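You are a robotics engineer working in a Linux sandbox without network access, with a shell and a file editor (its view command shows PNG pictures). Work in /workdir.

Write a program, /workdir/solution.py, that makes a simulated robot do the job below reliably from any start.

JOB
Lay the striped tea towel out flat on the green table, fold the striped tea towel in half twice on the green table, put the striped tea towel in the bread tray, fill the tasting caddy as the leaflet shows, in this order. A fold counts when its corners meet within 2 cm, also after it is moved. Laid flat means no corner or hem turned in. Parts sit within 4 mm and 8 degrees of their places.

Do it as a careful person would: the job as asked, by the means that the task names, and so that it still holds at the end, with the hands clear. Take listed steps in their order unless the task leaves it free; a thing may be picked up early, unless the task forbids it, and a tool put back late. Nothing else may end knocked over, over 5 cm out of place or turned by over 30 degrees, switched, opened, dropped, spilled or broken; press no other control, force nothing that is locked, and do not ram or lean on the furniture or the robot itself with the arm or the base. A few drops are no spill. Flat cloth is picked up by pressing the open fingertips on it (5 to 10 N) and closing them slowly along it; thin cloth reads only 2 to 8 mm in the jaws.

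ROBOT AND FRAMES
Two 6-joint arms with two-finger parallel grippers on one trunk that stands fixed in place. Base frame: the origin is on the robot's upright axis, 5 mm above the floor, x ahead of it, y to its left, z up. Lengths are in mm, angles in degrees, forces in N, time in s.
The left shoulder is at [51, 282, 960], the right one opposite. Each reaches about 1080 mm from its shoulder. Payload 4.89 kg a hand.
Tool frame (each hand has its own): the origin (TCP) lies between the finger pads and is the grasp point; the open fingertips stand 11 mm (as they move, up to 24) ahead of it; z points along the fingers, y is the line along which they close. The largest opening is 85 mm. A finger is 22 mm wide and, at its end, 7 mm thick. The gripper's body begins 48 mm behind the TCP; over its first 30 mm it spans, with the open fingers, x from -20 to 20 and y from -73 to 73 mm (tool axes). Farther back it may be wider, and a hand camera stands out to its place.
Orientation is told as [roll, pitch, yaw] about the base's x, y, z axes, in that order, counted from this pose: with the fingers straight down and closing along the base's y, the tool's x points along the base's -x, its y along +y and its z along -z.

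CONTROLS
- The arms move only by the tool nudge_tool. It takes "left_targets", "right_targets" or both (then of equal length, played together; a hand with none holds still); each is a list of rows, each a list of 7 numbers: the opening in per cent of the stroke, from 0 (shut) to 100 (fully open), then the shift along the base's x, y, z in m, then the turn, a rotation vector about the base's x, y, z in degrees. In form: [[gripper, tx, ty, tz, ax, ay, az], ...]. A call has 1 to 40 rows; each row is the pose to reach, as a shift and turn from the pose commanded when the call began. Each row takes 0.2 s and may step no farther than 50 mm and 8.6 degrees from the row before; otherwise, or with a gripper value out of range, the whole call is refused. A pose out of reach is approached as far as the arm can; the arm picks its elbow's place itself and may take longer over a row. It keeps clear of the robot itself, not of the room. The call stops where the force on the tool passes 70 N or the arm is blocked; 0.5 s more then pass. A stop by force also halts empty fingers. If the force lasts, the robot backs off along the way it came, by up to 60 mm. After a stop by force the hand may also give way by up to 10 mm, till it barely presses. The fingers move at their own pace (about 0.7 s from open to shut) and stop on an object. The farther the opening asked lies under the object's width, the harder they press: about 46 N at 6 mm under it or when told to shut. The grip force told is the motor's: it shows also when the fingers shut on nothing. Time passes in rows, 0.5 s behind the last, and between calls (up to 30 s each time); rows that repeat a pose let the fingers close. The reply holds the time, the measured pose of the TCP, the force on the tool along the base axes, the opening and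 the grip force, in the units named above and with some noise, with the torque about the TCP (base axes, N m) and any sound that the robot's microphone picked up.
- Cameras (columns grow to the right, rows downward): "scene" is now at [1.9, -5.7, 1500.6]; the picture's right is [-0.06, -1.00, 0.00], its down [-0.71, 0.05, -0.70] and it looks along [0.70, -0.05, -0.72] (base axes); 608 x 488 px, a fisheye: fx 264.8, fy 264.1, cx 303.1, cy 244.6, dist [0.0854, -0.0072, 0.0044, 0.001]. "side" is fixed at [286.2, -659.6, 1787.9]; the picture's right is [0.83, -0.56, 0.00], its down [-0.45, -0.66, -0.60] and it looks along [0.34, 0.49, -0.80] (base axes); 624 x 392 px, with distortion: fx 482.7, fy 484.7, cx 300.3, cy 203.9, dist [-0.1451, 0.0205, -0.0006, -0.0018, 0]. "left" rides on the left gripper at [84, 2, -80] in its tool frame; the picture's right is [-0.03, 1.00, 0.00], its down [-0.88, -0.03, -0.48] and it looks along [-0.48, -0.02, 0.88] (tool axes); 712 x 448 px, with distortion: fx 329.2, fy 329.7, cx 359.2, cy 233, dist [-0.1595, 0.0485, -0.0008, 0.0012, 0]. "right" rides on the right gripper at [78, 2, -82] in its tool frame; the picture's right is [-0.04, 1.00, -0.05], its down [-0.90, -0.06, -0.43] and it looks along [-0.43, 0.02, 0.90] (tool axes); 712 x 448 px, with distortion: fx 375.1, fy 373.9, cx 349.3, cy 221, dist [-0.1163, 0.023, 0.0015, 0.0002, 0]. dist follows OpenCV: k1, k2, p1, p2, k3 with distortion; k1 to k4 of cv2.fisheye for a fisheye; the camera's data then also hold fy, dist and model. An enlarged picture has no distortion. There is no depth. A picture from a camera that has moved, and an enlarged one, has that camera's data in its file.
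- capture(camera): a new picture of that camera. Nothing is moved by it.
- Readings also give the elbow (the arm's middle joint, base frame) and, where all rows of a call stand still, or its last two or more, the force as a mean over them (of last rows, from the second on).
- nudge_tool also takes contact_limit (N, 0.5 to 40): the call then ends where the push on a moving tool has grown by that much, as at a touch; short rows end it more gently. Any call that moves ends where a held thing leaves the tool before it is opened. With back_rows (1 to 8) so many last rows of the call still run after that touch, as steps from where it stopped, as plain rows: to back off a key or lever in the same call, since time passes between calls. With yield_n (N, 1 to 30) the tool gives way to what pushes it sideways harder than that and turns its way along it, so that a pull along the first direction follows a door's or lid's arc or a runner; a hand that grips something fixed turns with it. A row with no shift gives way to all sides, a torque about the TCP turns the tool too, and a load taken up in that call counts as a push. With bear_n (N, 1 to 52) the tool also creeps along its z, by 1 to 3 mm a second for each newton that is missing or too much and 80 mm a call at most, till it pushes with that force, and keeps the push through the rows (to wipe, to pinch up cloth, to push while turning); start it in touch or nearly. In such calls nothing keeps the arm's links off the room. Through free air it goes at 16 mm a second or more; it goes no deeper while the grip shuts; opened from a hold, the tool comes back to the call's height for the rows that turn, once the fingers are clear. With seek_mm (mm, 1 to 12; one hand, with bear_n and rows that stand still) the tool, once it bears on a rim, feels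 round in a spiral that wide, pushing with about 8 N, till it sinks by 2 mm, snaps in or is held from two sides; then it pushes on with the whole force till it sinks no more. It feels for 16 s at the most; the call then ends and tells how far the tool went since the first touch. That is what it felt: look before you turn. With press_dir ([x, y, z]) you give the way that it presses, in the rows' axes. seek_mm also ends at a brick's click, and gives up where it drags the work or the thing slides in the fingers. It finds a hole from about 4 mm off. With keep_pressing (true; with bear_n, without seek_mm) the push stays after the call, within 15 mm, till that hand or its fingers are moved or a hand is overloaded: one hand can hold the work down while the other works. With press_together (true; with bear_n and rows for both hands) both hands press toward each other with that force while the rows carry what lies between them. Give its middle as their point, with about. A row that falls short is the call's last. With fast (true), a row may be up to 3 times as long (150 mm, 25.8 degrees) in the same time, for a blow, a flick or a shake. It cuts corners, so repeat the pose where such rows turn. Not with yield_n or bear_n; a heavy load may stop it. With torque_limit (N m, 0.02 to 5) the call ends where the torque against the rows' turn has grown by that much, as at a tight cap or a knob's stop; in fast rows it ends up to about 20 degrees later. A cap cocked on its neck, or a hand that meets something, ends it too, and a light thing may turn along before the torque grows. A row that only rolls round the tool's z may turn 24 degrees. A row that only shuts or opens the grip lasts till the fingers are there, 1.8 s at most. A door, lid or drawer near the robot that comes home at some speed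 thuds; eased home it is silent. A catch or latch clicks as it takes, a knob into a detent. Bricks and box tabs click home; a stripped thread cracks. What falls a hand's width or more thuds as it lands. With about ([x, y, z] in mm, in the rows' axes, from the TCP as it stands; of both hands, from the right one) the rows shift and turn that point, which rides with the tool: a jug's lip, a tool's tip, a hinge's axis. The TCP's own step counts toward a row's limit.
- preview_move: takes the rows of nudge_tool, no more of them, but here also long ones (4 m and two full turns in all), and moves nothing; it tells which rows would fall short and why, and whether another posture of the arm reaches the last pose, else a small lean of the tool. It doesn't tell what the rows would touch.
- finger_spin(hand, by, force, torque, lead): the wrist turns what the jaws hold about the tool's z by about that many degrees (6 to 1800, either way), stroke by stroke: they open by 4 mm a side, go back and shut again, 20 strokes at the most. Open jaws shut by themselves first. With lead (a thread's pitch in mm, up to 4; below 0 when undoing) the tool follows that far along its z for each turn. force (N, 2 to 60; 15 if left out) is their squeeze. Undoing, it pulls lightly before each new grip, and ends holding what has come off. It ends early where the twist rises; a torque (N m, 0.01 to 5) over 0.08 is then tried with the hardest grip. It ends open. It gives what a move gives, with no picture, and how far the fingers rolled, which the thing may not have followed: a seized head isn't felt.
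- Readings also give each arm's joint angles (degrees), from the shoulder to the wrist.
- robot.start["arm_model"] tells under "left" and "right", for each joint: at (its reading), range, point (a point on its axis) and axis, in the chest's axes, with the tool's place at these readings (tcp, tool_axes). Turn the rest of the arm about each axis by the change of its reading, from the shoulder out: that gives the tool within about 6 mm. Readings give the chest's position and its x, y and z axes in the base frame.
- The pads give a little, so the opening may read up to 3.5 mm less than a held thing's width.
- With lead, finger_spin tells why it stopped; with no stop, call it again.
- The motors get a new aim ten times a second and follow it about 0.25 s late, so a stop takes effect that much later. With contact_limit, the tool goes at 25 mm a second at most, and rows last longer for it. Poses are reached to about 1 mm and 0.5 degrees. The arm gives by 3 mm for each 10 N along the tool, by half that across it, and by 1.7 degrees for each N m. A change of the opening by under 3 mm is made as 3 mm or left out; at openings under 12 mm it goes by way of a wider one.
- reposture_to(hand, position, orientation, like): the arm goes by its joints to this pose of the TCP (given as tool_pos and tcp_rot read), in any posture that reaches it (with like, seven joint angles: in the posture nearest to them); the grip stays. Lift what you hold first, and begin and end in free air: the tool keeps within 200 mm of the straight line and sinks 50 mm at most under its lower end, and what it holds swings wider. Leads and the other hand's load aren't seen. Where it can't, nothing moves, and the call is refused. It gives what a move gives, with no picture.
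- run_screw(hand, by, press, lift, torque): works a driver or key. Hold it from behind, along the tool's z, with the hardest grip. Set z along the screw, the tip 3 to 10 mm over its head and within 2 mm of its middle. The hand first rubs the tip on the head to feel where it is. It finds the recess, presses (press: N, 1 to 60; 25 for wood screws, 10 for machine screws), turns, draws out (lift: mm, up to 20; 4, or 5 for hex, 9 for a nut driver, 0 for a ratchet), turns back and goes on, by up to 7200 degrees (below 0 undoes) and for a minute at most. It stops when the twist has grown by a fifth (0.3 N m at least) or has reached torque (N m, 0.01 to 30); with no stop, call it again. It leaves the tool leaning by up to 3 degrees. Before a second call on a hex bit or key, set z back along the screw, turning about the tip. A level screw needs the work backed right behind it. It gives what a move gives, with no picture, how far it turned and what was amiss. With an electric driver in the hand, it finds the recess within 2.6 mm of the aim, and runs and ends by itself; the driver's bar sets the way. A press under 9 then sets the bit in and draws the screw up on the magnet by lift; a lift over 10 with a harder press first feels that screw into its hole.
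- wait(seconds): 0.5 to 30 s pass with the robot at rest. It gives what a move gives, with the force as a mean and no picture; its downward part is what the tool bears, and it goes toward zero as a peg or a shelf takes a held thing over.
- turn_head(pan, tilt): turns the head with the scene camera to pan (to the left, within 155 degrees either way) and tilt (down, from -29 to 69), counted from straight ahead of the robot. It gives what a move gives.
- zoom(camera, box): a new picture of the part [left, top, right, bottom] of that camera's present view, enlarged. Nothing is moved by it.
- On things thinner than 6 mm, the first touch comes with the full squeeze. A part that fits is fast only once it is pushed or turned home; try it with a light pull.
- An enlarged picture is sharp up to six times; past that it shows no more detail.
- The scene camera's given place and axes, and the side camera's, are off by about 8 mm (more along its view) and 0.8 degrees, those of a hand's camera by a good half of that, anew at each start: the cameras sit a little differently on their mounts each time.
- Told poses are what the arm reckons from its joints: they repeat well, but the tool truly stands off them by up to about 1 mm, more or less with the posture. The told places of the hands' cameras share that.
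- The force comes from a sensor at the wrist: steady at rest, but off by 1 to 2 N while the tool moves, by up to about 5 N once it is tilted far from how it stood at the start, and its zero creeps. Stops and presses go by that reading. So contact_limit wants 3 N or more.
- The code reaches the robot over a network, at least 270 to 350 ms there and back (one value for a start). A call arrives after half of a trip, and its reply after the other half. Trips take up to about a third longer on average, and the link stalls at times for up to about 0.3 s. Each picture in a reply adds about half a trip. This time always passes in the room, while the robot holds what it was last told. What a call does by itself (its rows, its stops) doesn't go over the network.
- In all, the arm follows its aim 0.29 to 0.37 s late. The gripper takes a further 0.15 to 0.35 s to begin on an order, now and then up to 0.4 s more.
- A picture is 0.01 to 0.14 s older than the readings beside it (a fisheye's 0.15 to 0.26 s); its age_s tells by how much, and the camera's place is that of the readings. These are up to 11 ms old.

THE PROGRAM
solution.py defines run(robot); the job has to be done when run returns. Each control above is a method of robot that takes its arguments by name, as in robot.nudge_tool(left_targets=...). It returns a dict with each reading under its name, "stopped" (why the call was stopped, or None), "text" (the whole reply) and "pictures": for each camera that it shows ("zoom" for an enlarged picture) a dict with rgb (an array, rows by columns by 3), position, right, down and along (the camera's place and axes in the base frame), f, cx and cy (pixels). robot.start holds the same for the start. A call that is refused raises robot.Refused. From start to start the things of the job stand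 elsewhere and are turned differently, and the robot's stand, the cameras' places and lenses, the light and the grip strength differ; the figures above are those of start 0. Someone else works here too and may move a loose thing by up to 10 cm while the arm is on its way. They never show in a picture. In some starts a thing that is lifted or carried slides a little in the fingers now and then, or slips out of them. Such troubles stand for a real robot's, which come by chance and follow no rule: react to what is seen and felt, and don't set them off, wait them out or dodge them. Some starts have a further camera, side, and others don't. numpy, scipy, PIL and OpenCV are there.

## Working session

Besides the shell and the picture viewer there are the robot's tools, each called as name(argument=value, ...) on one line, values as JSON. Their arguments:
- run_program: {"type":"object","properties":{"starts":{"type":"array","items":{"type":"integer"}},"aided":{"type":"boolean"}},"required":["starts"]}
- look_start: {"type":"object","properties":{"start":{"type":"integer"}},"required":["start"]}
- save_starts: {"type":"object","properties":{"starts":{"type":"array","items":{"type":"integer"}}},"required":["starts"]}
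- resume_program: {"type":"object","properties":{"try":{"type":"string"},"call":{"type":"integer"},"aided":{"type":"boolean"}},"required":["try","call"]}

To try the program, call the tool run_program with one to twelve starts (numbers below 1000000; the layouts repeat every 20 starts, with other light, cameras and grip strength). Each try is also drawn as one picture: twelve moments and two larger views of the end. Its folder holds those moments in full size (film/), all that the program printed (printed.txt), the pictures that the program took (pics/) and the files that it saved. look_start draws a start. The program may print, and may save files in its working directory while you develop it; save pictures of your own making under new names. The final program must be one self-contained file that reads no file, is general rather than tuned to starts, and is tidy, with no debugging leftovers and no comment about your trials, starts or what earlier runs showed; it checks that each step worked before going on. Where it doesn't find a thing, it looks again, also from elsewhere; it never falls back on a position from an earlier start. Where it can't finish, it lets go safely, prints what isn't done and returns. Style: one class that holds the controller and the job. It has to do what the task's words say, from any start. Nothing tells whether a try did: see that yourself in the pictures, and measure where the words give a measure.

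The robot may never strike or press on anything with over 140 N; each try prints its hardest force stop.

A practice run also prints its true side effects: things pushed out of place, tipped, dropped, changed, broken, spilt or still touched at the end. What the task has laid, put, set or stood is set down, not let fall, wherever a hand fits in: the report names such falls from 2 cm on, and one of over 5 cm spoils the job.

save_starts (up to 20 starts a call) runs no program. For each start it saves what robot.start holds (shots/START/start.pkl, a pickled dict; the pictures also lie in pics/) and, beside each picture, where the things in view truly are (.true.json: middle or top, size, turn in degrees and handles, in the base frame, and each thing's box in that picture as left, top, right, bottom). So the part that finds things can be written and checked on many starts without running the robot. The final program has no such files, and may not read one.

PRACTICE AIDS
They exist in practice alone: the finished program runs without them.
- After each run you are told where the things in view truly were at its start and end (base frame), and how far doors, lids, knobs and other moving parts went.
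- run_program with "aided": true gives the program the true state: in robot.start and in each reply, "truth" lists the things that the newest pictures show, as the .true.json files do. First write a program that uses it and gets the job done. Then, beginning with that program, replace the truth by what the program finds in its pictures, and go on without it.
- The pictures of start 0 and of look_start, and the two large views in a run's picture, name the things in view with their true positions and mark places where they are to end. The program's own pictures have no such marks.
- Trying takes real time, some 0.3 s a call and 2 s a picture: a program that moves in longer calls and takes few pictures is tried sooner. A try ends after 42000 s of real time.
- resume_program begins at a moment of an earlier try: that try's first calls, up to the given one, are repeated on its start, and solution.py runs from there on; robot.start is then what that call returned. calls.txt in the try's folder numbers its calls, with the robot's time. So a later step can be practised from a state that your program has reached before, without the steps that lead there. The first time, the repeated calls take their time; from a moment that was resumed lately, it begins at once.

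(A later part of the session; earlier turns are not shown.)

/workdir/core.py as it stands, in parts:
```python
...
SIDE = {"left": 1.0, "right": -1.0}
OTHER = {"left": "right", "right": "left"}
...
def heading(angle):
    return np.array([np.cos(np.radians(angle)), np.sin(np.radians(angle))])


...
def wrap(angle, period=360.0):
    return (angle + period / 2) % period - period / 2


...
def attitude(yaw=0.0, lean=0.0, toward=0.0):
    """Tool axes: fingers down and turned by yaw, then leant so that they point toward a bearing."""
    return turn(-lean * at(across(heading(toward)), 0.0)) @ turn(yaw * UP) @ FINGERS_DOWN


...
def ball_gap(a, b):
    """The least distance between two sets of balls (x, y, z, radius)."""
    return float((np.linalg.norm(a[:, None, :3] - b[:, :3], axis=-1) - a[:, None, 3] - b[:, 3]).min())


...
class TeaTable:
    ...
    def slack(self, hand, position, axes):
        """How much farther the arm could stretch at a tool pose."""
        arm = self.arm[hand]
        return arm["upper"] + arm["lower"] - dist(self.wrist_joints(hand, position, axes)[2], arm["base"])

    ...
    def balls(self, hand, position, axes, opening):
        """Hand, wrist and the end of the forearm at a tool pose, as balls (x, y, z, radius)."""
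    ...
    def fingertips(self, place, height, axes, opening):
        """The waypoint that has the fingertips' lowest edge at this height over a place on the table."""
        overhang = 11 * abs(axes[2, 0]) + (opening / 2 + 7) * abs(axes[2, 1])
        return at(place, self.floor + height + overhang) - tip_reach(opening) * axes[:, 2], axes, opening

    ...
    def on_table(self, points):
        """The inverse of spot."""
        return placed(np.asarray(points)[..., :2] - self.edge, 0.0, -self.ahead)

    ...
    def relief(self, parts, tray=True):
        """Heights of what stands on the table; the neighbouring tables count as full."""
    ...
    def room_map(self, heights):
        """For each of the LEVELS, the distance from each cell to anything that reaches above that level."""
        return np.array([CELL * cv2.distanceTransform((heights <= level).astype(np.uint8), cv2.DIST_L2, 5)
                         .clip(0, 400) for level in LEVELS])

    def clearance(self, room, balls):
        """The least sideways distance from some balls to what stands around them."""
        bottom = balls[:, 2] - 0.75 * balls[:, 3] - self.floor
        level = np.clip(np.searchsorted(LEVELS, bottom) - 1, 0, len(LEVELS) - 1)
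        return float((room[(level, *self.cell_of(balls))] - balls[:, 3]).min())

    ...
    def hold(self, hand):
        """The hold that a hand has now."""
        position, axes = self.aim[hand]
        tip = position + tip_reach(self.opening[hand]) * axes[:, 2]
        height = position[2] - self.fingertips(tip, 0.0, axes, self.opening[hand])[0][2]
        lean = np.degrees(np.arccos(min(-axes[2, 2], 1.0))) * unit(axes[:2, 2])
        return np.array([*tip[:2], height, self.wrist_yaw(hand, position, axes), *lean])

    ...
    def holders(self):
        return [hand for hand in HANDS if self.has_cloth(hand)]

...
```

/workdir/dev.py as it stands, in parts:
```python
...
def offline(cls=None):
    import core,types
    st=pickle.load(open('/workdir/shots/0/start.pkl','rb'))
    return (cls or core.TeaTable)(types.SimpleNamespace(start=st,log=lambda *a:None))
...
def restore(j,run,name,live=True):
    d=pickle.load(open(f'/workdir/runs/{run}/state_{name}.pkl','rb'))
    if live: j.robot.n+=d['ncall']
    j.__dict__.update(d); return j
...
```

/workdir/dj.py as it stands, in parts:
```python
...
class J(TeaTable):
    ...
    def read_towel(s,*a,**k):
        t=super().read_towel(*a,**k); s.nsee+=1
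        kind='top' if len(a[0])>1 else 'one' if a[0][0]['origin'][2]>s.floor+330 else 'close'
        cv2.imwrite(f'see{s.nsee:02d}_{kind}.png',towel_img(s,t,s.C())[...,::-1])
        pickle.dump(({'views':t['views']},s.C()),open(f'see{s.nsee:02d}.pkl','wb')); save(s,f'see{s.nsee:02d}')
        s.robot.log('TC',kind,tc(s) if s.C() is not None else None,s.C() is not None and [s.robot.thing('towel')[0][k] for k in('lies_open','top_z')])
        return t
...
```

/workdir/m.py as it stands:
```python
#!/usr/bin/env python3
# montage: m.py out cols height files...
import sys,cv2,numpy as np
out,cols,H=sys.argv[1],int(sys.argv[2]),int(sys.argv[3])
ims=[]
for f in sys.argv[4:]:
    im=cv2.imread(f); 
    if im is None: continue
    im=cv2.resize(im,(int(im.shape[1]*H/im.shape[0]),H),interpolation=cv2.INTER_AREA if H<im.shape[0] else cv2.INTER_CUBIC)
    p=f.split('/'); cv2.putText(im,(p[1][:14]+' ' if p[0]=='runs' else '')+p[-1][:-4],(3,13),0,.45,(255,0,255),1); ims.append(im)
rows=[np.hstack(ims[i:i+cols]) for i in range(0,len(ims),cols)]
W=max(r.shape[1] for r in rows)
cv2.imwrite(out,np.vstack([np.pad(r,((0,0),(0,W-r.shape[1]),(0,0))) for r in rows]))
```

```bash
cd /workdir && python3 m.py v/a.png 4 330 runs/058_start68/see{08,12,17,37,44,49}_*.png runs/058_start61/see04_*.png runs/058_start65/see18_*.png; cat > t38.py <<'EOF'
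from dj import *
for run,s in (a.split(":") for a in sys.argv[1:]):
    j=offline(); restore(j,run,s,False)
    t,C=pickle.load(open(f'runs/{run}/{s}.pkl','rb')); t=j.read_towel(t['views'])
    hand=OTHER[j.holders()[0]]; held=j.hold(OTHER[hand]); print(run,s,hand,'bed',round(j.bed),'held',j.on_table(held).round(),held[2:].round())
    for tip in t['tips']:
        if (held[:2]-tip['point'])@heading(j.ahead)>100 and abs(wrap(tip['inward']-j.ahead))<75:
            spot=tip['point']+54*heading(tip['inward']); spin=np.clip(wrap(j.ahead-tip['inward']),-50,50); yaw=j.ahead-SIDE[hand]*90-spin
            other=j.balls(OTHER[hand],*j.aim[OTHER[hand]],0.0)
            poses=[j.fingertips(spot,h,attitude(yaw+u),24.) for h in (2,130) for u in (0,spin)]
            print('  ',j.on_table(tip['point']).round(),round(tip['likeness'],2),round(spin),'slack',round(j.slack(hand,*poses[0][:2])),'clear',round(j.clearance(j.room_map(j.relief(j.parts)),j.balls(hand,*poses[0]))),'gaps',[round(ball_gap(j.balls(hand,*p),other)) for p in poses])
EOF
python3 t38.py 058_start68:see{08,12,17,37,44,49} 058_start61:see04 058_start65:see18
```

```text
058_start68 see08 right bed 0 held [405. 135.] [ 15. -83.   3. -28.]
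   [163.  25.] 0.23 -43 slack -9 clear 86 gaps [113, 122, 113, 114]
   [151.  39.] 0.18 -43 slack -7 clear 71 gaps [117, 117, 107, 109]
   [110.  89.] 0.92 0 slack 7 clear 70 gaps [122, 122, 114, 114]
   [150. 130.] 0.2 50 slack -7 clear 58 gaps [111, 111, 104, 104]
   [203. 168.] 0.34 50 slack -61 clear 27 gaps [62, 62, 54, 54]
058_start68 see12 right bed 0 held [340. 120.] [170. -83.   3. -22.]
   [195.   8.] 0.34 -20 slack -26 clear 130 gaps [68, 68, 60, 60]
   [197.  47.] 0.18 -19 slack -48 clear 92 gaps [34, 34, 26, 26]
   [173.  90.] 0.32 -8 slack -50 clear 61 gaps [25, 25, 17, 17]
   [179. 131.] 0.19 25 slack -56 clear 44 gaps [19, 19, 11, 11]
   [224. 171.] 0.3 50 slack -77 clear 25 gaps [-1, -1, -9, -9]
058_start68 see17 right bed 0 held [340. 120.] [170. -84.   3. -21.]
   [200. -18.] 0.32 -50 slack -14 clear 124 gaps [76, 76, 62, 68]
   [177.   9.] 0.32 -36 slack -12 clear 110 gaps [68, 68, 59, 60]
   [154.  53.] 0.57 11 slack -2 clear 112 gaps [75, 75, 67, 67]
058_start68 see37 right bed 0 held [340. 120.] [170. -83.   3. -21.]
   [176.  96.] 0.23 -26 slack -61 clear 34 gaps [16, 16, 4, 4]
   [173. 124.] 0.11 10 slack -59 clear 41 gaps [17, 17, 9, 9]
   [204. 160.] 0.25 50 slack -65 clear 31 gaps [10, 10, 2, 2]
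   [227. 172.] 0.16 50 slack -77 clear 28 gaps [-1, -1, -9, -9]
058_start68 see44 right bed 0 held [340. 120.] [170. -83.   3. -21.]
   [186.  17.] 0.35 -45 slack -23 clear 95 gaps [55, 55, 46, 47]
   [183.  64.] 0.13 -2 slack -40 clear 96 gaps [39, 39, 31, 31]
   [180. 115.] 0.27 24 slack -49 clear 60 gaps [25, 25, 17, 17]
058_start68 see49 left bed 0 held [ 340. -120.] [170.  96.   7.  26.]
   [227. -79.] 0.61 -11 slack 65 clear 137 gaps [16, 16, 10, 10]
058_start61 see04 right bed -29 held [340.  91.] [170. -88.   1. -21.]
   [225.  -7.] 0.17 -50 slack -8 clear 127 gaps [31, 31, 23, 23]
   [175.  38.] 0.53 2 slack 7 clear 151 gaps [45, 45, 37, 37]
   [209.  70.] 0.25 40 slack -10 clear 145 gaps [34, 34, 26, 26]
   [237. 101.] 0.21 36 slack -55 clear 102 gaps [-10, -10, -18, -18]
058_start65 see18 left bed -66 held [ 398. -197.] [  15. -104.    8.   21.]
   [256. -92.] 0.4 -9 slack -40 clear 83 gaps [41, 41, 61, 57]
   [286. -49.] 0.24 35 slack -57 clear 63 gaps [28, 28, 36, 48]
```

View /workdir/v/a.png

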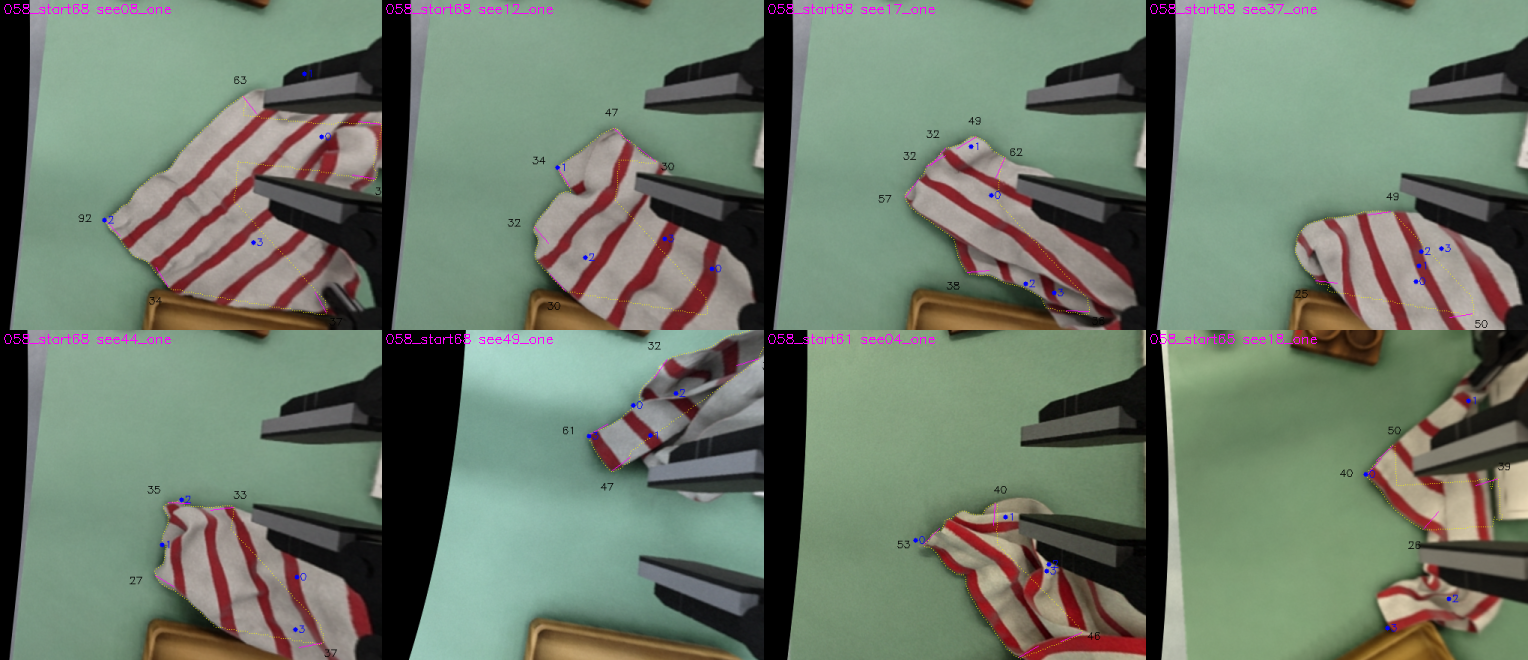

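```bash
cd /workdir && wc -l src/*.py && cat src/a_head.py src/d_towel.py
```

```text
   156 src/a_head.py
    57 src/b_calib.py
   202 src/c_things.py
   118 src/d_towel.py
   198 src/m_motion.py
   236 src/n_survey.py
   122 src/p_parts.py
   207 src/q_cloth.py
   392 src/r_towel.py
   282 src/s_fold.py
     4 src/z_run.py
  1974 total
"""Lay a tea towel flat, fold it twice, put it in the bread tray and fill the tasting caddy.

Lengths are in mm and angles in degrees, in the base frame, unless a name says otherwise.
"""
import functools
import itertools

import cv2
import numpy as np
from scipy import ndimage, optimize
from scipy.spatial.transform import Rotation

STEPS = ("lay the towel flat", "fold it twice", "put it in the bread tray", "fill the tasting caddy")
HANDS = ("left", "right")
SIDE = {"left": 1.0, "right": -1.0}
OTHER = {"left": "right", "right": "left"}
UP = np.array([0.0, 0.0, 1.0])
FINGERS_DOWN = np.diag([-1.0, 1.0, -1.0])
CELL = 2.5
LEVELS = np.array([6.0, 26.0, 36.0, 56.0, 90.0, 130.0, 175.0, 240.0, 330.0])


class Trouble(Exception):
    """A step of the job could not be done."""


# ---------------------------------------------------------------- geometry

def unit(v):
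    v = np.asarray(v, float)
    return v / max(np.linalg.norm(v), 1e-9)


def dist(a, b):
    return float(np.linalg.norm(np.asarray(a, float) - b))


def heading(angle):
    return np.array([np.cos(np.radians(angle)), np.sin(np.radians(angle))])


def bearing(v):
    return float(np.degrees(np.arctan2(v[1], v[0])))


def across(v):
    return np.array([-v[1], v[0]])


def wrap(angle, period=360.0):
    return (angle + period / 2) % period - period / 2


def at(xy, z):
    """Points of the plane, put at a height."""
    xy = np.asarray(xy, float)[..., :2]
    return np.concatenate([xy, np.broadcast_to(z, xy.shape[:-1])[..., None]], axis=-1)


def turn(rotvec):
    return Rotation.from_rotvec(rotvec, degrees=True).as_matrix()


def turn_between(a, b):
    return Rotation.from_matrix(b @ a.T).as_rotvec(degrees=True)


def attitude(yaw=0.0, lean=0.0, toward=0.0):
    """Tool axes: fingers down and turned by yaw, then leant so that they point toward a bearing."""
    return turn(-lean * at(across(heading(toward)), 0.0)) @ turn(yaw * UP) @ FINGERS_DOWN


def raised(hold, height):
    """A hold (see TeaTable.hold) that is so much higher."""
    return hold + height * np.eye(6)[2]


def tip_reach(opening):
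    """How far the fingertips stand ahead of the TCP."""
    return float(np.interp(opening, [0, 35, 55, 70, 85], [24.0, 23.5, 20.5, 16.5, 11.0]))


@functools.lru_cache(64)
def finger_balls(opening):
    """Both fingers as balls (x, y, z, radius) in the tool frame."""
    half, tip = opening / 2, tip_reach(opening)
    shape = [(6, half + 4, tip - 5, 5.5), (5, half + 6, tip - 18, 7), (4, half + 9, tip - 32, 10),
             (0, half + 18, tip - 50, 18), (0, 38 + 0.18 * opening, -60, 22)]
    return np.unique([(a * x, b * y, z, r) for x, y, z, r in shape for a in (1, -1) for b in (1, -1)], axis=0)


# ---------------------------------------------------------------- cameras

def project(view, points):
    """Pixels of base-frame points; points that the lens cannot see land far outside the picture."""
    q = (np.asarray(points, float) - view["origin"]) @ view["axes"].T
    depth = np.maximum(q[..., 2], 1e-6)
    x, y = q[..., 0] / depth, q[..., 1] / depth
    r2 = np.minimum(x * x + y * y, 1e4)
    k = view["dist"]
    if view["fisheye"]:
        r = np.sqrt(r2) + 1e-12
        t = np.arctan(r)
        gain = t * np.polyval([k[3], k[2], k[1], k[0], 1.0], t * t) / r
        u, v = x * gain, y * gain
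    else:
        gain = np.polyval([k[4], k[1], k[0], 1.0], r2)
        u = x * gain + 2 * k[2] * x * y + k[3] * (r2 + 2 * x * x)
        v = y * gain + k[2] * (r2 + 2 * y * y) + 2 * k[3] * x * y
    pixels = np.stack([u, v], axis=-1) * view["focal"] + view["centre"]
    return np.where((r2 > (30.0 if view["fisheye"] else 3.0))[..., None], -1e4, pixels)


def rays(view, pixels):
    """Unit directions, in the base frame, of pixels."""
    pixels = np.asarray(pixels, float).reshape(-1, 1, 2)
    lens = np.diag([*view["focal"], 1.0])
    lens[:2, 2] = view["centre"]
    if view["fisheye"]:
        flat = cv2.fisheye.undistortPoints(pixels, lens, view["dist"])
    else:
        flat = cv2.undistortPointsIter(pixels, lens, view["dist"], None, None, (cv2.TERM_CRITERIA_COUNT, 30, 0))
    directions = at(flat[:, 0], 1.0) @ view["axes"]
    return directions / np.linalg.norm(directions, axis=1, keepdims=True)


def make_view(picture, error=np.zeros(6)):
    """A picture with its camera model; error is the mount's shift and turn in the camera's axes."""
    axes = np.array([picture["right"], picture["down"], picture["along"]], float)
    return {"rgb": np.asarray(picture["rgb"], np.uint8),
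            "origin": np.asarray(picture["position"], float) + error[:3] @ axes,
            "axes": turn(error[3:]) @ axes,
            "focal": np.array([picture["f"], picture.get("fy", picture["f"])], float),
            "centre": np.array([picture["cx"], picture["cy"]], float),
            "dist": np.asarray(picture.get("dist", np.zeros(5)), float),
            "fisheye": picture.get("model") == "fisheye"}


def sample(view, points, image=None):
    """What the picture shows at a 2-D array of base-frame points, and which of them it covers."""
    image = view["rgb"] if image is None else image
    pixels = project(view, points).astype(np.float32)
    seen = np.all((pixels >= 0) & (pixels <= np.array(image.shape[1::-1]) - 1), axis=-1)
    if "hidden" in view:
        seen &= cv2.remap(view["hidden"], pixels, None, cv2.INTER_NEAREST) == 0
    return cv2.remap(image, pixels, None, cv2.INTER_LINEAR), seen


def grid(low, high, step=1.0):
    """Plane points of a map whose columns run along x and whose rows run along y."""
    return np.stack(np.meshgrid(np.arange(low[0], high[0], step), np.arange(low[1], high[1], step)), axis=-1)


def ball_gap(a, b):
    """The least distance between two sets of balls (x, y, z, radius)."""
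    return float((np.linalg.norm(a[:, None, :3] - b[:, :3], axis=-1) - a[:, None, 3] - b[:, 3]).min())


# ---------------------------------------------------------------- the towel in pictures

TOWEL_LENGTH, TOWEL_WIDTH = 415.0, 285.0
TOWEL_SHAPE = 1.405  # length by width of its outline, at any size
STRIPE_PITCH, STRIPE_WIDTH = 47.5, 13.0
NAP = 5.0         # height of the cloth's face over the table
PINCH = 40.0      # opening from which the fingers gather cloth
HIGH = 450.0      # height at which the towel hangs free from two hands
WIDEST = 405.0    # span that leaves a diagonal just slack
OVERHANG = 26.0   # how far a hem is slid over the table's edge to be gripped
TIP_OVERHANGS = (35.0, 45.0, 65.0, 85.0)  # the same for a corner, at first and after each miss
EDGE_LEAN = 48.0  # lean of the hand that grips it there
FALL_ON = 6.0     # how far an end that is laid over slips on as the fingers leave it
PACKET_GRIP = 0.35  # the folded towel is carried off its middle, or its loose corners would flop over
PRESS = {"bear_n": 10, "press_dir": [0, 0, -1]}


def tips(mask):
    """The convex points of an outline in a 1 mm map, as (point, bearing into the cloth, angle)."""
    line = ndimage.gaussian_filter1d(outline(mask), 1.5, axis=0, mode="wrap")
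    back, on = (np.roll(line, shift, axis=0) - line for shift in (20, -20))
    first, second = (np.degrees(np.arctan2(v[:, 1], v[:, 0])) for v in (back, on))
    angle = (second - first) % 360
    peaks = np.flatnonzero((angle == ndimage.minimum_filter1d(angle, 25, mode="wrap")) & (angle < 168))
    return [(line[k], first[k] + angle[k] / 2, angle[k]) for k in peaks]


def match_corner(cloth, red, point, inward):
    """How well a tip looks like a true corner, with stripes along one hem, and the bearing of its short hem."""
    along, over = np.meshgrid(np.arange(-10.0, 38, 4), np.arange(-11.0, 58, 2))
    inside = (along > 0) & (over > 0)
    nearness = np.exp(-np.hypot(along, over) / 45)
    apexes = point + grid((-4, -4), (5, 5), 2).reshape(-1, 2)
    matches = []
    for red_hem, side, swing in itertools.product((True, False), (1, -1), range(-24, 25, 6)):
        stripe = inside & ((over if red_hem else -over) % STRIPE_PITCH < STRIPE_WIDTH)
        long, short = inward + swing - side * 45, inward + swing + side * 45
        spots = apexes[:, None] + (along[..., None] * heading(long) + over[..., None] * heading(short)).reshape(-1, 2)
        has_cloth, has_red = (cv2.remap(image, spots.astype(np.float32), None, cv2.INTER_LINEAR) for image in (cloth, red))
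        likeness = 1.0
        for region, seen in ((along < 0, 1 - has_cloth), (over < 0, 1 - has_cloth), (stripe, has_red),
                             (inside & ~stripe, has_cloth * (1 - has_red))):
            weights = (region * nearness).ravel()
            likeness = likeness * (seen @ weights) / weights.sum()
        matches.append((float(likeness.max()), short))
    return max(matches)


def quadrangle(mask):
    """The corners of the four straight lines that an outline follows best."""
    line = outline(mask)
    corners = cv2.boxPoints(cv2.minAreaRect(line)).astype(float)
    for _ in range(2):
        sides = []
        for a, b in zip(corners, np.roll(corners, -1, axis=0)):
            along, off = placed(line - a, 0.0, -bearing(b - a)).T
            near = line[(abs(along / dist(a, b) - 0.5) < 0.45) & (abs(off) < 40)]
            sides.append(cv2.fitLine(near if len(near) > 5 else np.float32([a, b]), cv2.DIST_L1, 0, 0.01, 0.001)[:, 0])
        normals = [np.array([across(side[:2]) for side in pair]) for pair in zip(np.roll(sides, 1, axis=0), sides)]
        corners = np.array([np.linalg.lstsq(n, [n[0] @ a[2:], n[1] @ b[2:]], rcond=None)[0]
                            for n, a, b in zip(normals, np.roll(sides, 1, axis=0), sides)], float)
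    return corners


def hem_point(towel, inside, direction):
    """Where a straight way from a point inside leaves the cloth."""
    line, cloth = along_line(towel, "mask", inside, inside + 300 * direction)
    return line[np.argmax(cloth < 0.5)]


def skew(corners):
    """By how much a quadrangle is out of square; below 0 where the diagonal from corner 1 to 3 is the shorter."""
    a, b, c, d = corners
    return wrap(bearing(c + d - a - b) + 90 - bearing(a + d - b - c), 180)


def read_tips(mask, red, low):
    """The tips of the towel's outline, each with the bearings of the cloth behind it and of its short hem."""
    cloth, found = np.argwhere(mask)[:, ::-1], []
    for point, inward, angle in tips(mask):
        likeness, short = match_corner(mask.astype(np.float32), red, point, inward)
        behind = cloth[np.linalg.norm(cloth - point, axis=1) < 55].mean(axis=0)
        found.append({"point": low + point, "inward": bearing(behind - point), "angle": angle,
                      "likeness": likeness, "short": short})
    return found


def stripe_hull(mask, red, depth):
    """The cloth before the table's edge, which is told from the floor by its stripes only."""
    stripes = ndimage.binary_propagation(red & mask & (depth < 30), mask=red & (depth < 30))
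    hull = np.zeros(mask.shape, np.uint8)
    if (stripes & (depth < 0)).any():
        cv2.fillConvexPoly(hull, cv2.convexHull(np.int32(np.argwhere(stripes)[:, ::-1])), 1)
    return (hull > 0) & (depth < 5)


def cloth_points(towel, margin=0):
    """The points of the table that the towel covers, so far inside its outline."""
    return towel["low"] + np.argwhere(shrink(towel["mask"], margin))[:, ::-1]


def along_line(towel, layer, start, end):
    """The points of a line, and what one of the towel's maps holds there."""
    line = np.linspace(start, end, int(dist(start, end)) + 2)
    return line, cv2.remap(towel[layer].astype(np.float32), np.float32([line - towel["low"]]), None, cv2.INTER_LINEAR)[0]


def side_lengths(corners):
    """The lengths of a quadrangle's left and right side, and of its near and far side."""
    a, b, c, d = corners
    return np.array([[dist(a, d), dist(b, c)], [dist(a, b), dist(d, c)]])


def with_hems(corners):
    """A quadrangle's corners, each with the directions of its short and its long hem."""
    return [(corner, unit(corners[k ^ 1] - corner), unit(corners[3 - k] - corner)) for k, corner in enumerate(corners)]
```

```bash
cd /workdir && cat src/r_towel.py
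```

```text
    # ------------------------------------------------------------ making room

    def lane(self):
        """How far to the left the caddy ends, and the tray begins and ends."""
        left = self.on_table(self.cells)[..., 1]
        return left[self.under_caddy()].max(), left[self.covers(*self.tray)].min(), left[self.covers(*self.tray)].max()

    def plan_bed(self):
        """Choose the strip of table between tray and caddy on which the towel is to lie: its middle and depth."""
        caddy, tray, _ = self.lane()
        self.bed = max((tray + caddy) / 2, caddy + TOWEL_WIDTH / 2 + np.clip(tray - caddy - TOWEL_WIDTH - 30, 30, 90))
        depth, left = np.moveaxis(self.on_table(self.cells), -1, 0)
        strip = (abs(left - self.bed) < TOWEL_WIDTH / 2 + 5) & (depth > 100)
        self.bed_depth = depth[strip & ((self.leaflet > 0) | ~self.top)].min()

    def shift_tray(self):
        """Where the bed is too narrow, draw the tray a little to the left by its rim; tell whether that was done."""
        caddy, tray, end = self.lane()
        shift = min(TOWEL_WIDTH + 80 - (tray - caddy), self.breadth / 2 + 5 - end, self.tray_leeway)
        if shift < 10:
            return False
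        middle, angle, *sides = self.tray
        way, axes = heading(self.ahead + 90), attitude(self.ahead)
        rim = middle + way / np.max(2 * abs(placed(way, 0.0, -angle)) / sides)
        self.swing("left", self.fingertips(rim - 55 * way, 130, axes, 0.0), settle=1)
        if not self.things_moved([self.look("left")]):
            self.tray_leeway -= shift
            if self.move({"left": [self.fingertips(rim - 55 * way, height, axes, 0.0) for height in (45, 16)]}):
                self.move({"left": [self.fingertips(rim + (shift - back) * way, 16, axes, 0.0) for back in (24, 24, 34)]},
                          speed=50)
        return True

    def clear_bed(self, towel):
        """Set aside the parts that stand where the towel is to be spread; tell whether there were any."""
        heap = np.zeros(self.top.shape)
        heap[self.cell_of(cloth_points(towel, 12))] = 45
        left = self.on_table(self.cells)[..., 1]
        usable = (shrink(self.top, 36 / CELL) & (left < self.bed)
                  & (np.linalg.norm(self.cells - self.arm["right"]["base"][:2], axis=-1) < 900))
        moved = False
        for part in sorted(self.parts, key=lambda p: abs(self.on_table(p["place"])[1] - self.bed)):
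            aside = abs(left - self.bed) - TOWEL_WIDTH / 2 - (95 if part["kind"] == "pot" else 70)
            room = self.room_map(np.maximum(self.relief([p for p in self.parts if p is not part]), heap))[0]
            merit = np.where(usable & (room > 34), np.minimum(room, 48) - 0.01 * room + np.minimum(aside, 15), -1e3)
            goal = np.unravel_index(merit.argmax(), merit.shape)
            now = aside[self.cell_of(part["place"])]
            if now < 0 and merit[goal] > -500 and aside[goal] > now + 14:
                moved = True
                if not self.carry_part(part, self.cells[goal], extra=heap):
                    break
        return moved

    def make_room(self):
        """Move aside what leaves the towel too little room, and look at the things again after that."""
        for _ in range(6):
            self.plan_bed()
            if not (self.shift_tray() or self.clear_bed(self.read_towel(self.bed_views()))):
                return
            self.see_things()

    # ------------------------------------------------------------ seeing the towel

    def bed_views(self, depth=210.0):
        """Look down on the bed from both its sides."""
        middle = self.spot(depth, self.bed)
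        self.travel({hand: (*self.vantage(hand, middle, self.ahead - SIDE[hand] * 90, 390, 0, 26)[:2], 14.0)
                     for hand in HANDS}, settle=2)
        return [self.look(hand) for hand in HANDS]

    def read_towel(self, views):
        """The towel as 1 mm maps of its cloth, its stripes and their parallax, and the tips of its outline."""
        low = self.spot(240, self.bed) - 330
        points = grid(low, low + 659.5)
        bare, covered = self.bare_cells(views, points, NAP)
        free = (self.top & ~grow(self.relief(self.parts) > 0, 1))[self.cell_of(points)]
        images, seen = zip(*(sample(view, at(points, self.floor + NAP)) for view in views))
        reds = [is_red(shades(image) - view["table"]) for image, view in zip(images, views)]
        red = np.average(reds, axis=0, weights=np.array(seen) + 1e-3)
        pieces = blobs(grow(shrink(covered & ~bare & free, 3), 3), 3000)
        mask = max(pieces, key=lambda piece: red[piece].sum(), default=red < 0)
        mask = ndimage.binary_fill_holes(mask | stripe_hull(mask, red > 0.6, self.on_table(points)[..., 0]))
        red = (red * mask).astype(np.float32)
        return {"low": low, "mask": mask, "red": red, "parallax": (reds[0] ^ reds[-1]) & mask, "views": views,
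                "tips": read_tips(mask, red, low) if pieces else []}

    def see_towel(self, depth=210.0):
        """Look at the towel with both hands, and make room again if things have been moved."""
        views = self.bed_views(depth)
        if self.things_moved(views):
            self.see_things()
            self.make_room()
            views = self.bed_views(depth)
        for elsewhere in (100.0, 320.0, None):
            towel = self.read_towel(views)
            if towel["red"].sum() > 1000:
                return towel
            if elsewhere is None:
                raise Trouble("the towel was not found")
            views = self.bed_views(elsewhere)

    def corners_of(self, towel):
        """The corners of the towel's outline: near left, near right, far right, far left."""
        corners = towel["low"] + quadrangle(towel["mask"])
        return np.array(sorted(corners, key=lambda p: (bearing(p - corners.mean(axis=0)) - self.ahead - 90) % 360))

    def spread_corners(self, towel):
        """The spread towel's corners; those that droop over the table's edge are put where they would lie flat."""
        corners = self.corners_of(towel)
        lengths, widths = side_lengths(corners)
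        if self.on_table(corners)[:, 0].min() < 2:
            length = max(*lengths, TOWEL_SHAPE * widths.mean())
            corners[:2] = [far + length * unit(near - far) for near, far in zip(corners, corners[[3, 2]])]
        return corners

    # ------------------------------------------------------------ laying the towel flat

    def abreast(self, hand, depth, height, span, lean=(0.0, 0.0)):
        """The hold of one of two hands that are side by side over the bed; they lean ahead and toward each other."""
        return np.array([*self.spot(depth, self.bed + SIDE[hand] * span / 2), height, self.ahead + self.facing[hand],
                         *placed([lean[0], -SIDE[hand] * lean[1]], 0.0, self.ahead)])

    def draw(self, *stages, **options):
        """Lead the hands that hold the cloth through stages, as abreast takes them; tell whether they kept it."""
        hands = self.holders()
        if hands:
            self.lead({hand: [self.abreast(hand, *stage) for stage in stages] for hand in hands}, **options)
        return bool(hands) and self.holders() == hands

    def lift_abreast(self, keeper):
        """Lift the towel and bring the hands side by side; the one that kept its hold turns along with the cloth."""
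        self.facing[keeper] = SIDE[keeper] * 100
        tracks = {hand: [raised(self.hold(hand), max(120 - self.hold(hand)[2], 0))] for hand in HANDS}
        middle, line = (tracks["left"][0] + tracks["right"][0])[:2] / 2, (tracks["left"][0] - tracks["right"][0])[:2]
        for share, hand in itertools.product(np.linspace(0.25, 1, 4), HANDS):
            span = min(np.linalg.norm(line), WIDEST) - 25
            hold = tracks[hand][0] + share * (self.abreast(hand, 70, HIGH, span, (0, 40)) - tracks[hand][0])
            hold[:2] = (middle + share * (self.spot(70, self.bed) - middle)
                        + SIDE[hand] * span / 2 * heading(bearing(line) + share * wrap(self.ahead + 90 - bearing(line))))
            tracks[hand].append(hold)
        self.lead(tracks, speed=180, settle=2)

    def stretch(self):
        """Draw the hands apart until the cloth is taut, though not along a whole diagonal; tell their distance."""
        if len(self.holders()) < 2 or not self.draw((70, HIGH, WIDEST, (0, 40)), speed=15, contact_limit=3.5):
            return 0.0
        span = dist(*(self.hold(hand)[:2] for hand in HANDS)) - 8
        self.debug("taut", span, [self.gap(hand) for hand in HANDS])
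        return span

    def pull_over_edge(self, span, depth, height):
        """Let the towel hang before the table and draw it on over the edge, which smooths it, up to a depth."""
        return (self.draw(*[(*stage, span, (0, 40)) for stage in ((70, HIGH), (-70, HIGH - 30), (-60, 150))], speed=160)
                and self.draw((30, 110, min(span, 370), (0, 35)), (depth - 30, 70, min(span, 330), (0, 30)),
                              (depth, height, min(span, 300), (0, 25)), speed=120))

    def trail(self, hand):
        """Let the towel hang from one hand and lower it away from the robot, so that its lowest corner trails."""
        hold, self.facing[hand] = self.hold(hand), -SIDE[hand] * 90
        self.retire(OTHER[hand])
        self.lead({hand: [np.r_[self.spot(77, self.on_table(hold)[1]), raised(hold, 200)[2:]]]}, speed=150)
        return (self.draw((100, 520, 0), (20, 520, -70), speed=160, settle=4) and self.debug("hang") is None
                and self.draw((340, 170, 240, (0, 25)), speed=120))

    def lay_out(self, left, right):
        """Take the near hem by its faces, turn the towel over and draw it on over the table's edge.

        The edge scrapes open the corners that are turned under.
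        """
        along, width = unit(left - right), dist(left, right)
        self.rub({hand: [corner - 65 * across(along) - SIDE[hand] * 45 * along,
                         self.spot(65 - OVERHANG + 2, self.bed + SIDE[hand] * (width / 2 - 45))]
                  for hand, corner in zip(HANDS, (left, right))})
        self.debug("over")
        span = max(width - 80, 190)
        up, down = ([(depth, height, span, (lean, 0)) for depth, height, lean in stages] for stages in (
            [(60, 70, 45), (130, 290, 25), (70, HIGH, 0)],
            [(-70, HIGH - 30, 0), (-50, 90, 0), (40, 45, -16), (290, 35, -35), (300, 8, -35)]))
        if not self.take_overhang({hand: self.bed + SIDE[hand] * span / 2 for hand in HANDS}):
            self.let_go(HANDS)
        elif self.draw(*up, speed=130, settle=3) and self.debug("hang") is None and self.draw(*down, speed=130, settle=1):
            self.let_go(HANDS, 22.0)
        self.put_down()

    def haul_in(self, towel):
        """Draw the towel by its far end onto the table if it hangs over the edge; tell how it lies then."""
        depth, left = self.on_table(cloth_points(towel)).T
        far = np.percentile(depth, 99)
        shift = min(min(self.bed_depth - 2, TOWEL_LENGTH + 20) - far, 140)
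        row = left[abs(depth - far + 70) < 10]
        if depth.min() > 3 or shift < 12 or len(row) < 20 * 170:
            return towel
        self.rub({hand: [self.spot(far - 70 + way, row.mean() + SIDE[hand] * 72) for way in (0, shift)] for hand in HANDS})
        return self.see_towel()

    def near_hem(self, towel):
        """The left and the right corner of a short hem that lies open toward the robot, or None."""
        depth = self.on_table(grid(towel["low"], towel["low"] + 659.5))[..., 0]
        end = towel["mask"] & (depth < depth[towel["mask"]].min(initial=999) + 150)
        if end.sum() < 20000:
            return None
        left, right = self.corners_of({**towel, "mask": blobs(end)[0]})[:2]
        along, inward = unit(right - left), across(unit(right - left))
        outside, inside = (along_line(towel, "mask", left + way * inward, right + way * inward)[1].mean() for way in (-14, 14))
        red = along_line(towel, "red", left + 30 * inward - 8 * along, right + 30 * inward + 8 * along)[1]
        stripes = ndimage.label(ndimage.uniform_filter1d(red, 5) > 0.3)[1]
        self.debug("hem?", dist(left, right), inward @ heading(self.ahead), outside, inside, stripes)
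        is_open = (0.8 < dist(left, right) / TOWEL_WIDTH < 1.15 and inward @ heading(self.ahead) > 0.8
                   and outside < 0.08 and inside > 0.75 and 5 <= stripes <= 7)
        return (left, right) if is_open else None

    def tip_slide(self, hand, tip, overhang):
        """The slide that brings a tip over the table's edge, and where along that; None if the hand has no room."""
        spot = tip["point"] + (overhang + 19) * heading(tip["inward"])
        spin = np.clip(wrap(self.ahead - tip["inward"]), -50, 50)
        yaw = self.ahead - SIDE[hand] * 90 - spin
        left = np.clip(self.on_table(spot)[1], self.bed - 110, self.bed + 110)
        goal = self.spot(-overhang, left) + (overhang + 19) * heading(tip["inward"] + spin)
        other = self.balls(OTHER[hand], *self.aim[OTHER[hand]], 0.0)
        poses = [self.fingertips(spot, height, attitude(yaw + turned), 24.0) for height in (2, 130) for turned in (0, spin)]
        if (self.slack(hand, *poses[0][:2]) < 8
                or self.clearance(self.room_map(self.relief(self.parts)), self.balls(hand, *poses[0])) < 2
                or self.holders() and min(ball_gap(self.balls(hand, *pose), other) for pose in poses) < 12):
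            return None
        return (spot, yaw, goal, spin, 24.0), left

    def take_tip(self, choices):
        """Grip, at the table's edge, the first tip of some (hand, tip) that its hand can get at; tell that hand.

        The hand's camera is put on the side of the short hem, so that the wrist can follow that hem later.
        """
        for hand, tip in choices:
            plan = self.tip_slide(hand, tip, TIP_OVERHANGS[self.misses % len(TIP_OVERHANGS)])
            if plan:
                if not self.holders():
                    self.retire(OTHER[hand])
                facing = np.copysign(90, wrap(tip["inward"] - tip["short"]))
                taken = self.slide(hand, *plan[0]) and self.take_overhang({hand: plan[1]}, facing)
                self.misses = 0 if taken else self.misses + 1
                return hand if taken else None
        return None

    def fetch_corner(self, hand, beside):
        """Let the free hand try for the clearest corner, by choice the one beside the held one.

        Tell whether there is a need for that: there is none where a whole hem lies open.
        """
        held = self.hold(OTHER[hand])[:2]

        def merit(tip):
            if not beside:
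                return tip["likeness"] - self.on_table(tip["point"])[0] / 250
            return (tip["likeness"] + 0.2 * unit(held - tip["point"]) @ heading(tip["short"])
                    - min(abs(dist(held, tip["point"]) - 245), 90) / 600)

        for _ in TIP_OVERHANGS:
            over = self.vantage(hand, self.spot(110, self.bed + SIDE[hand] * 30), self.ahead, 390, 0, 10)
            self.travel({hand: (*over[:2], 24.0)}, settle=2)
            towel = self.read_towel([self.look(hand)])
            if self.near_hem(towel):
                return False
            tips = [tip for tip in sorted(towel["tips"], key=merit, reverse=True)
                    if (held - tip["point"]) @ heading(self.ahead) > 100 and abs(wrap(tip["inward"] - self.ahead)) < 75]
            if not tips or not self.holders() or self.take_tip([(hand, tip) for tip in tips]):
                break
        return True

    def put_down(self):
        """Lower whatever cloth is held onto the bed and let it go."""
        holds = {hand: self.hold(hand) for hand in self.holders()}
        if any(hold[2] > 100 or self.on_table(hold)[0] < 0 for hold in holds.values()):
            for hand in set(HANDS) - set(holds):
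                self.retire(hand)
            span = min(dist(*(self.hold(hand)[:2] for hand in HANDS)), 200) * (len(holds) - 1)
            self.draw((80, HIGH, span), (300, 20, span), speed=150)
        elif any(hold[2] > 25 for hold in holds.values()):
            self.lead({hand: [raised(hold, 15 - hold[2])] for hand, hold in holds.items()}, speed=100)
        if holds:
            self.let_go(holds)

    def unfurl(self, towel):
        """Work from any tip to the corners of a short hem, and lay the towel down with the other one in front.

        Hung from one hand, the towel's lowest point is a corner. Spread between two hands, further
        corners hang free. The hand with the fewer layers in it keeps its hold.
        """
        tips = sorted(towel["tips"], key=lambda tip: abs(wrap(tip["inward"] - self.ahead)) / 150 - tip["likeness"])
        keeper = self.take_tip([(HANDS[int(self.on_table(tip["point"])[1] < self.bed)], tip) for tip in tips])
        drawn_on = False
        for _ in range(7):
            if not (keeper and self.has_cloth(keeper) and (drawn_on or self.trail(keeper))
                    and self.fetch_corner(OTHER[keeper], drawn_on) and (drawn_on or len(self.holders()) == 2)):
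                break
            drawn_on = len(self.holders()) == 2
            if drawn_on:
                self.lift_abreast(keeper)
                span = self.stretch()
                wide = span > TOWEL_WIDTH + 15
                depth, height = (300, 60) if wide else (min(self.bed_depth - 35, TOWEL_LENGTH - 10), 15)
                if not span or not self.pull_over_edge(span, depth, height):
                    break
                if self.gap(OTHER[keeper]) < self.gap(keeper) + 0.6:
                    keeper = OTHER[keeper]
                if wide:
                    self.lead({OTHER[keeper]: [self.abreast(OTHER[keeper], 320, 20, 160, (0, 25))]}, speed=100)
                self.let_go([OTHER[keeper]])
        self.put_down()

    def square(self, towel):
        """Centre the spread towel on the bed and tug it along its shorter diagonal until it is smooth and square."""
        for attempt in range(4):
            corners = self.spread_corners(towel)
            off, middle, length = skew(corners), corners.mean(axis=0), side_lengths(corners)[0].mean()
            if attempt and abs(off) < 0.8:
                break
            goal = self.spot(min(length / 2 + 20, self.bed_depth - length / 2 - 5), self.bed)
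            spin = wrap(self.ahead - bearing(corners[2:].mean(axis=0) - middle) + off / 2)
            ends = corners[[3, 1] if off < 0 else [0, 2]] - middle
            stretch = min((5 if attempt else 12) + 4 * abs(off), 32)
            self.rub({hand: [middle + end - 70 * unit(end),
                             *(placed(end + (way - 70) * unit(end), goal, spin) for way in (0, stretch / 2))]
                      for hand, end in zip(HANDS, ends)})
            towel = self.see_towel()
        return towel

    def is_spread(self, towel, leeway):
        """Whether the towel lies lengthways, smooth and with all of its size."""
        lengths, widths = side_lengths(self.corners_of(towel))
        bump = cv2.blur(towel["parallax"].astype(np.float32), (15, 95)).max()
        self.debug("spread?", lengths, widths, skew(self.corners_of(towel)), bump, leeway)
        return (min(lengths) > (1 - 0.07 * leeway) * TOWEL_LENGTH and min(widths) > (1 - 0.08 * leeway) * TOWEL_WIDTH
                and abs(sum(lengths) / sum(widths) - TOWEL_SHAPE) < 0.075 * leeway and bump < 0.45 * leeway)

    def corner_fault(self, towel, corner, hem, side):
        """How far a corner is cut off by a flap or curled up, as 1 where that begins to matter."""
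        strip = grid((-30, 5), (30, 45)) @ [hem, side] + corner
        free = (self.top & ~grow(self.relief(self.parts) > 0, 1))[self.cell_of(strip)]
        reach = np.array([np.cumprod((free & ~bare)[:, ::-1], axis=1).sum(axis=1) * covered.all(axis=1)
                          for bare, covered in (self.bare_cells([view], strip, NAP) for view in towel["views"])])
        parallax = np.percentile(np.ptp(reach, axis=0) * (reach.min(axis=0) > 5), 85)
        missing = np.linalg.norm(cloth_points(towel) - corner, axis=1).min()
        angle = min((tip["angle"] for tip in towel["tips"] if dist(tip["point"], corner) < 40), default=180)
        self.debug("corner", missing, angle, parallax)
        return max((missing + 0.4 * (angle - 95)) / 20, parallax / 16.5)

    def open_corners(self, towel, corners):
        """Stroke those of some (corner, hem, side) outward that do not lie flat; tell how the towel lies then."""
        faulty = [corner for corner in corners if self.corner_fault(towel, *corner) > 1]
        for corner in faulty:
            self.sweep(*corner)
        return self.see_towel() if faulty else towel

    def lay_flat(self, folded):
        """Spread the towel on the bed and tell how it lies. Curled corners lie flattest with the curl downward."""
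        turns, vain = 0, 2 * folded
        for _ in range(20):
            towel = self.draw_clear(self.haul_in(self.see_towel()))
            if self.is_spread(towel, 1.6):
                squared = self.square(towel)
                towel = self.open_corners(squared, with_hems(self.corners_of(squared)))
                if towel is not squared:
                    towel = self.square(towel)
                leeway, vain = 1 + 0.1 * max(turns - 2, 0), 0
                faults = [self.corner_fault(towel, *corner) for corner in with_hems(self.corners_of(towel))]
                if self.is_spread(towel, leeway) and max(faults) < leeway:
                    return towel
                turns += 1
            elif self.near_hem(towel):
                left, right = self.near_hem(towel)
                corners = np.array([left, right, right + across(right - left), left + across(right - left)])
                towel = self.open_corners(towel, with_hems(corners)[:2])
            hem = self.near_hem(towel)
            if hem and vain < 2:
                self.lay_out(*hem)
                vain += 1
            else:
                self.unfurl(towel)
                vain = 0
        raise Trouble("the towel does not lie flat")

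    def debug(self, *a):
        pass

    def draw_clear(self, towel):
        """Slide the spread towel to the bed's middle if it touches the caddy or a part; tell how it lies then."""
        points = cloth_points(towel)
        things = grow((self.relief(self.parts, tray=False) > 0) & (self.leaflet == 0), 3)
        if not things[self.cell_of(points)].any() or not self.near_hem(towel):
            return towel
        depth, left = self.on_table(points.mean(axis=0))
        self.slide_towel(self.spot(depth, left + 70), self.ahead, self.spot(depth, max(self.bed, left + 20) + 70), 0)
        return self.see_towel()
```

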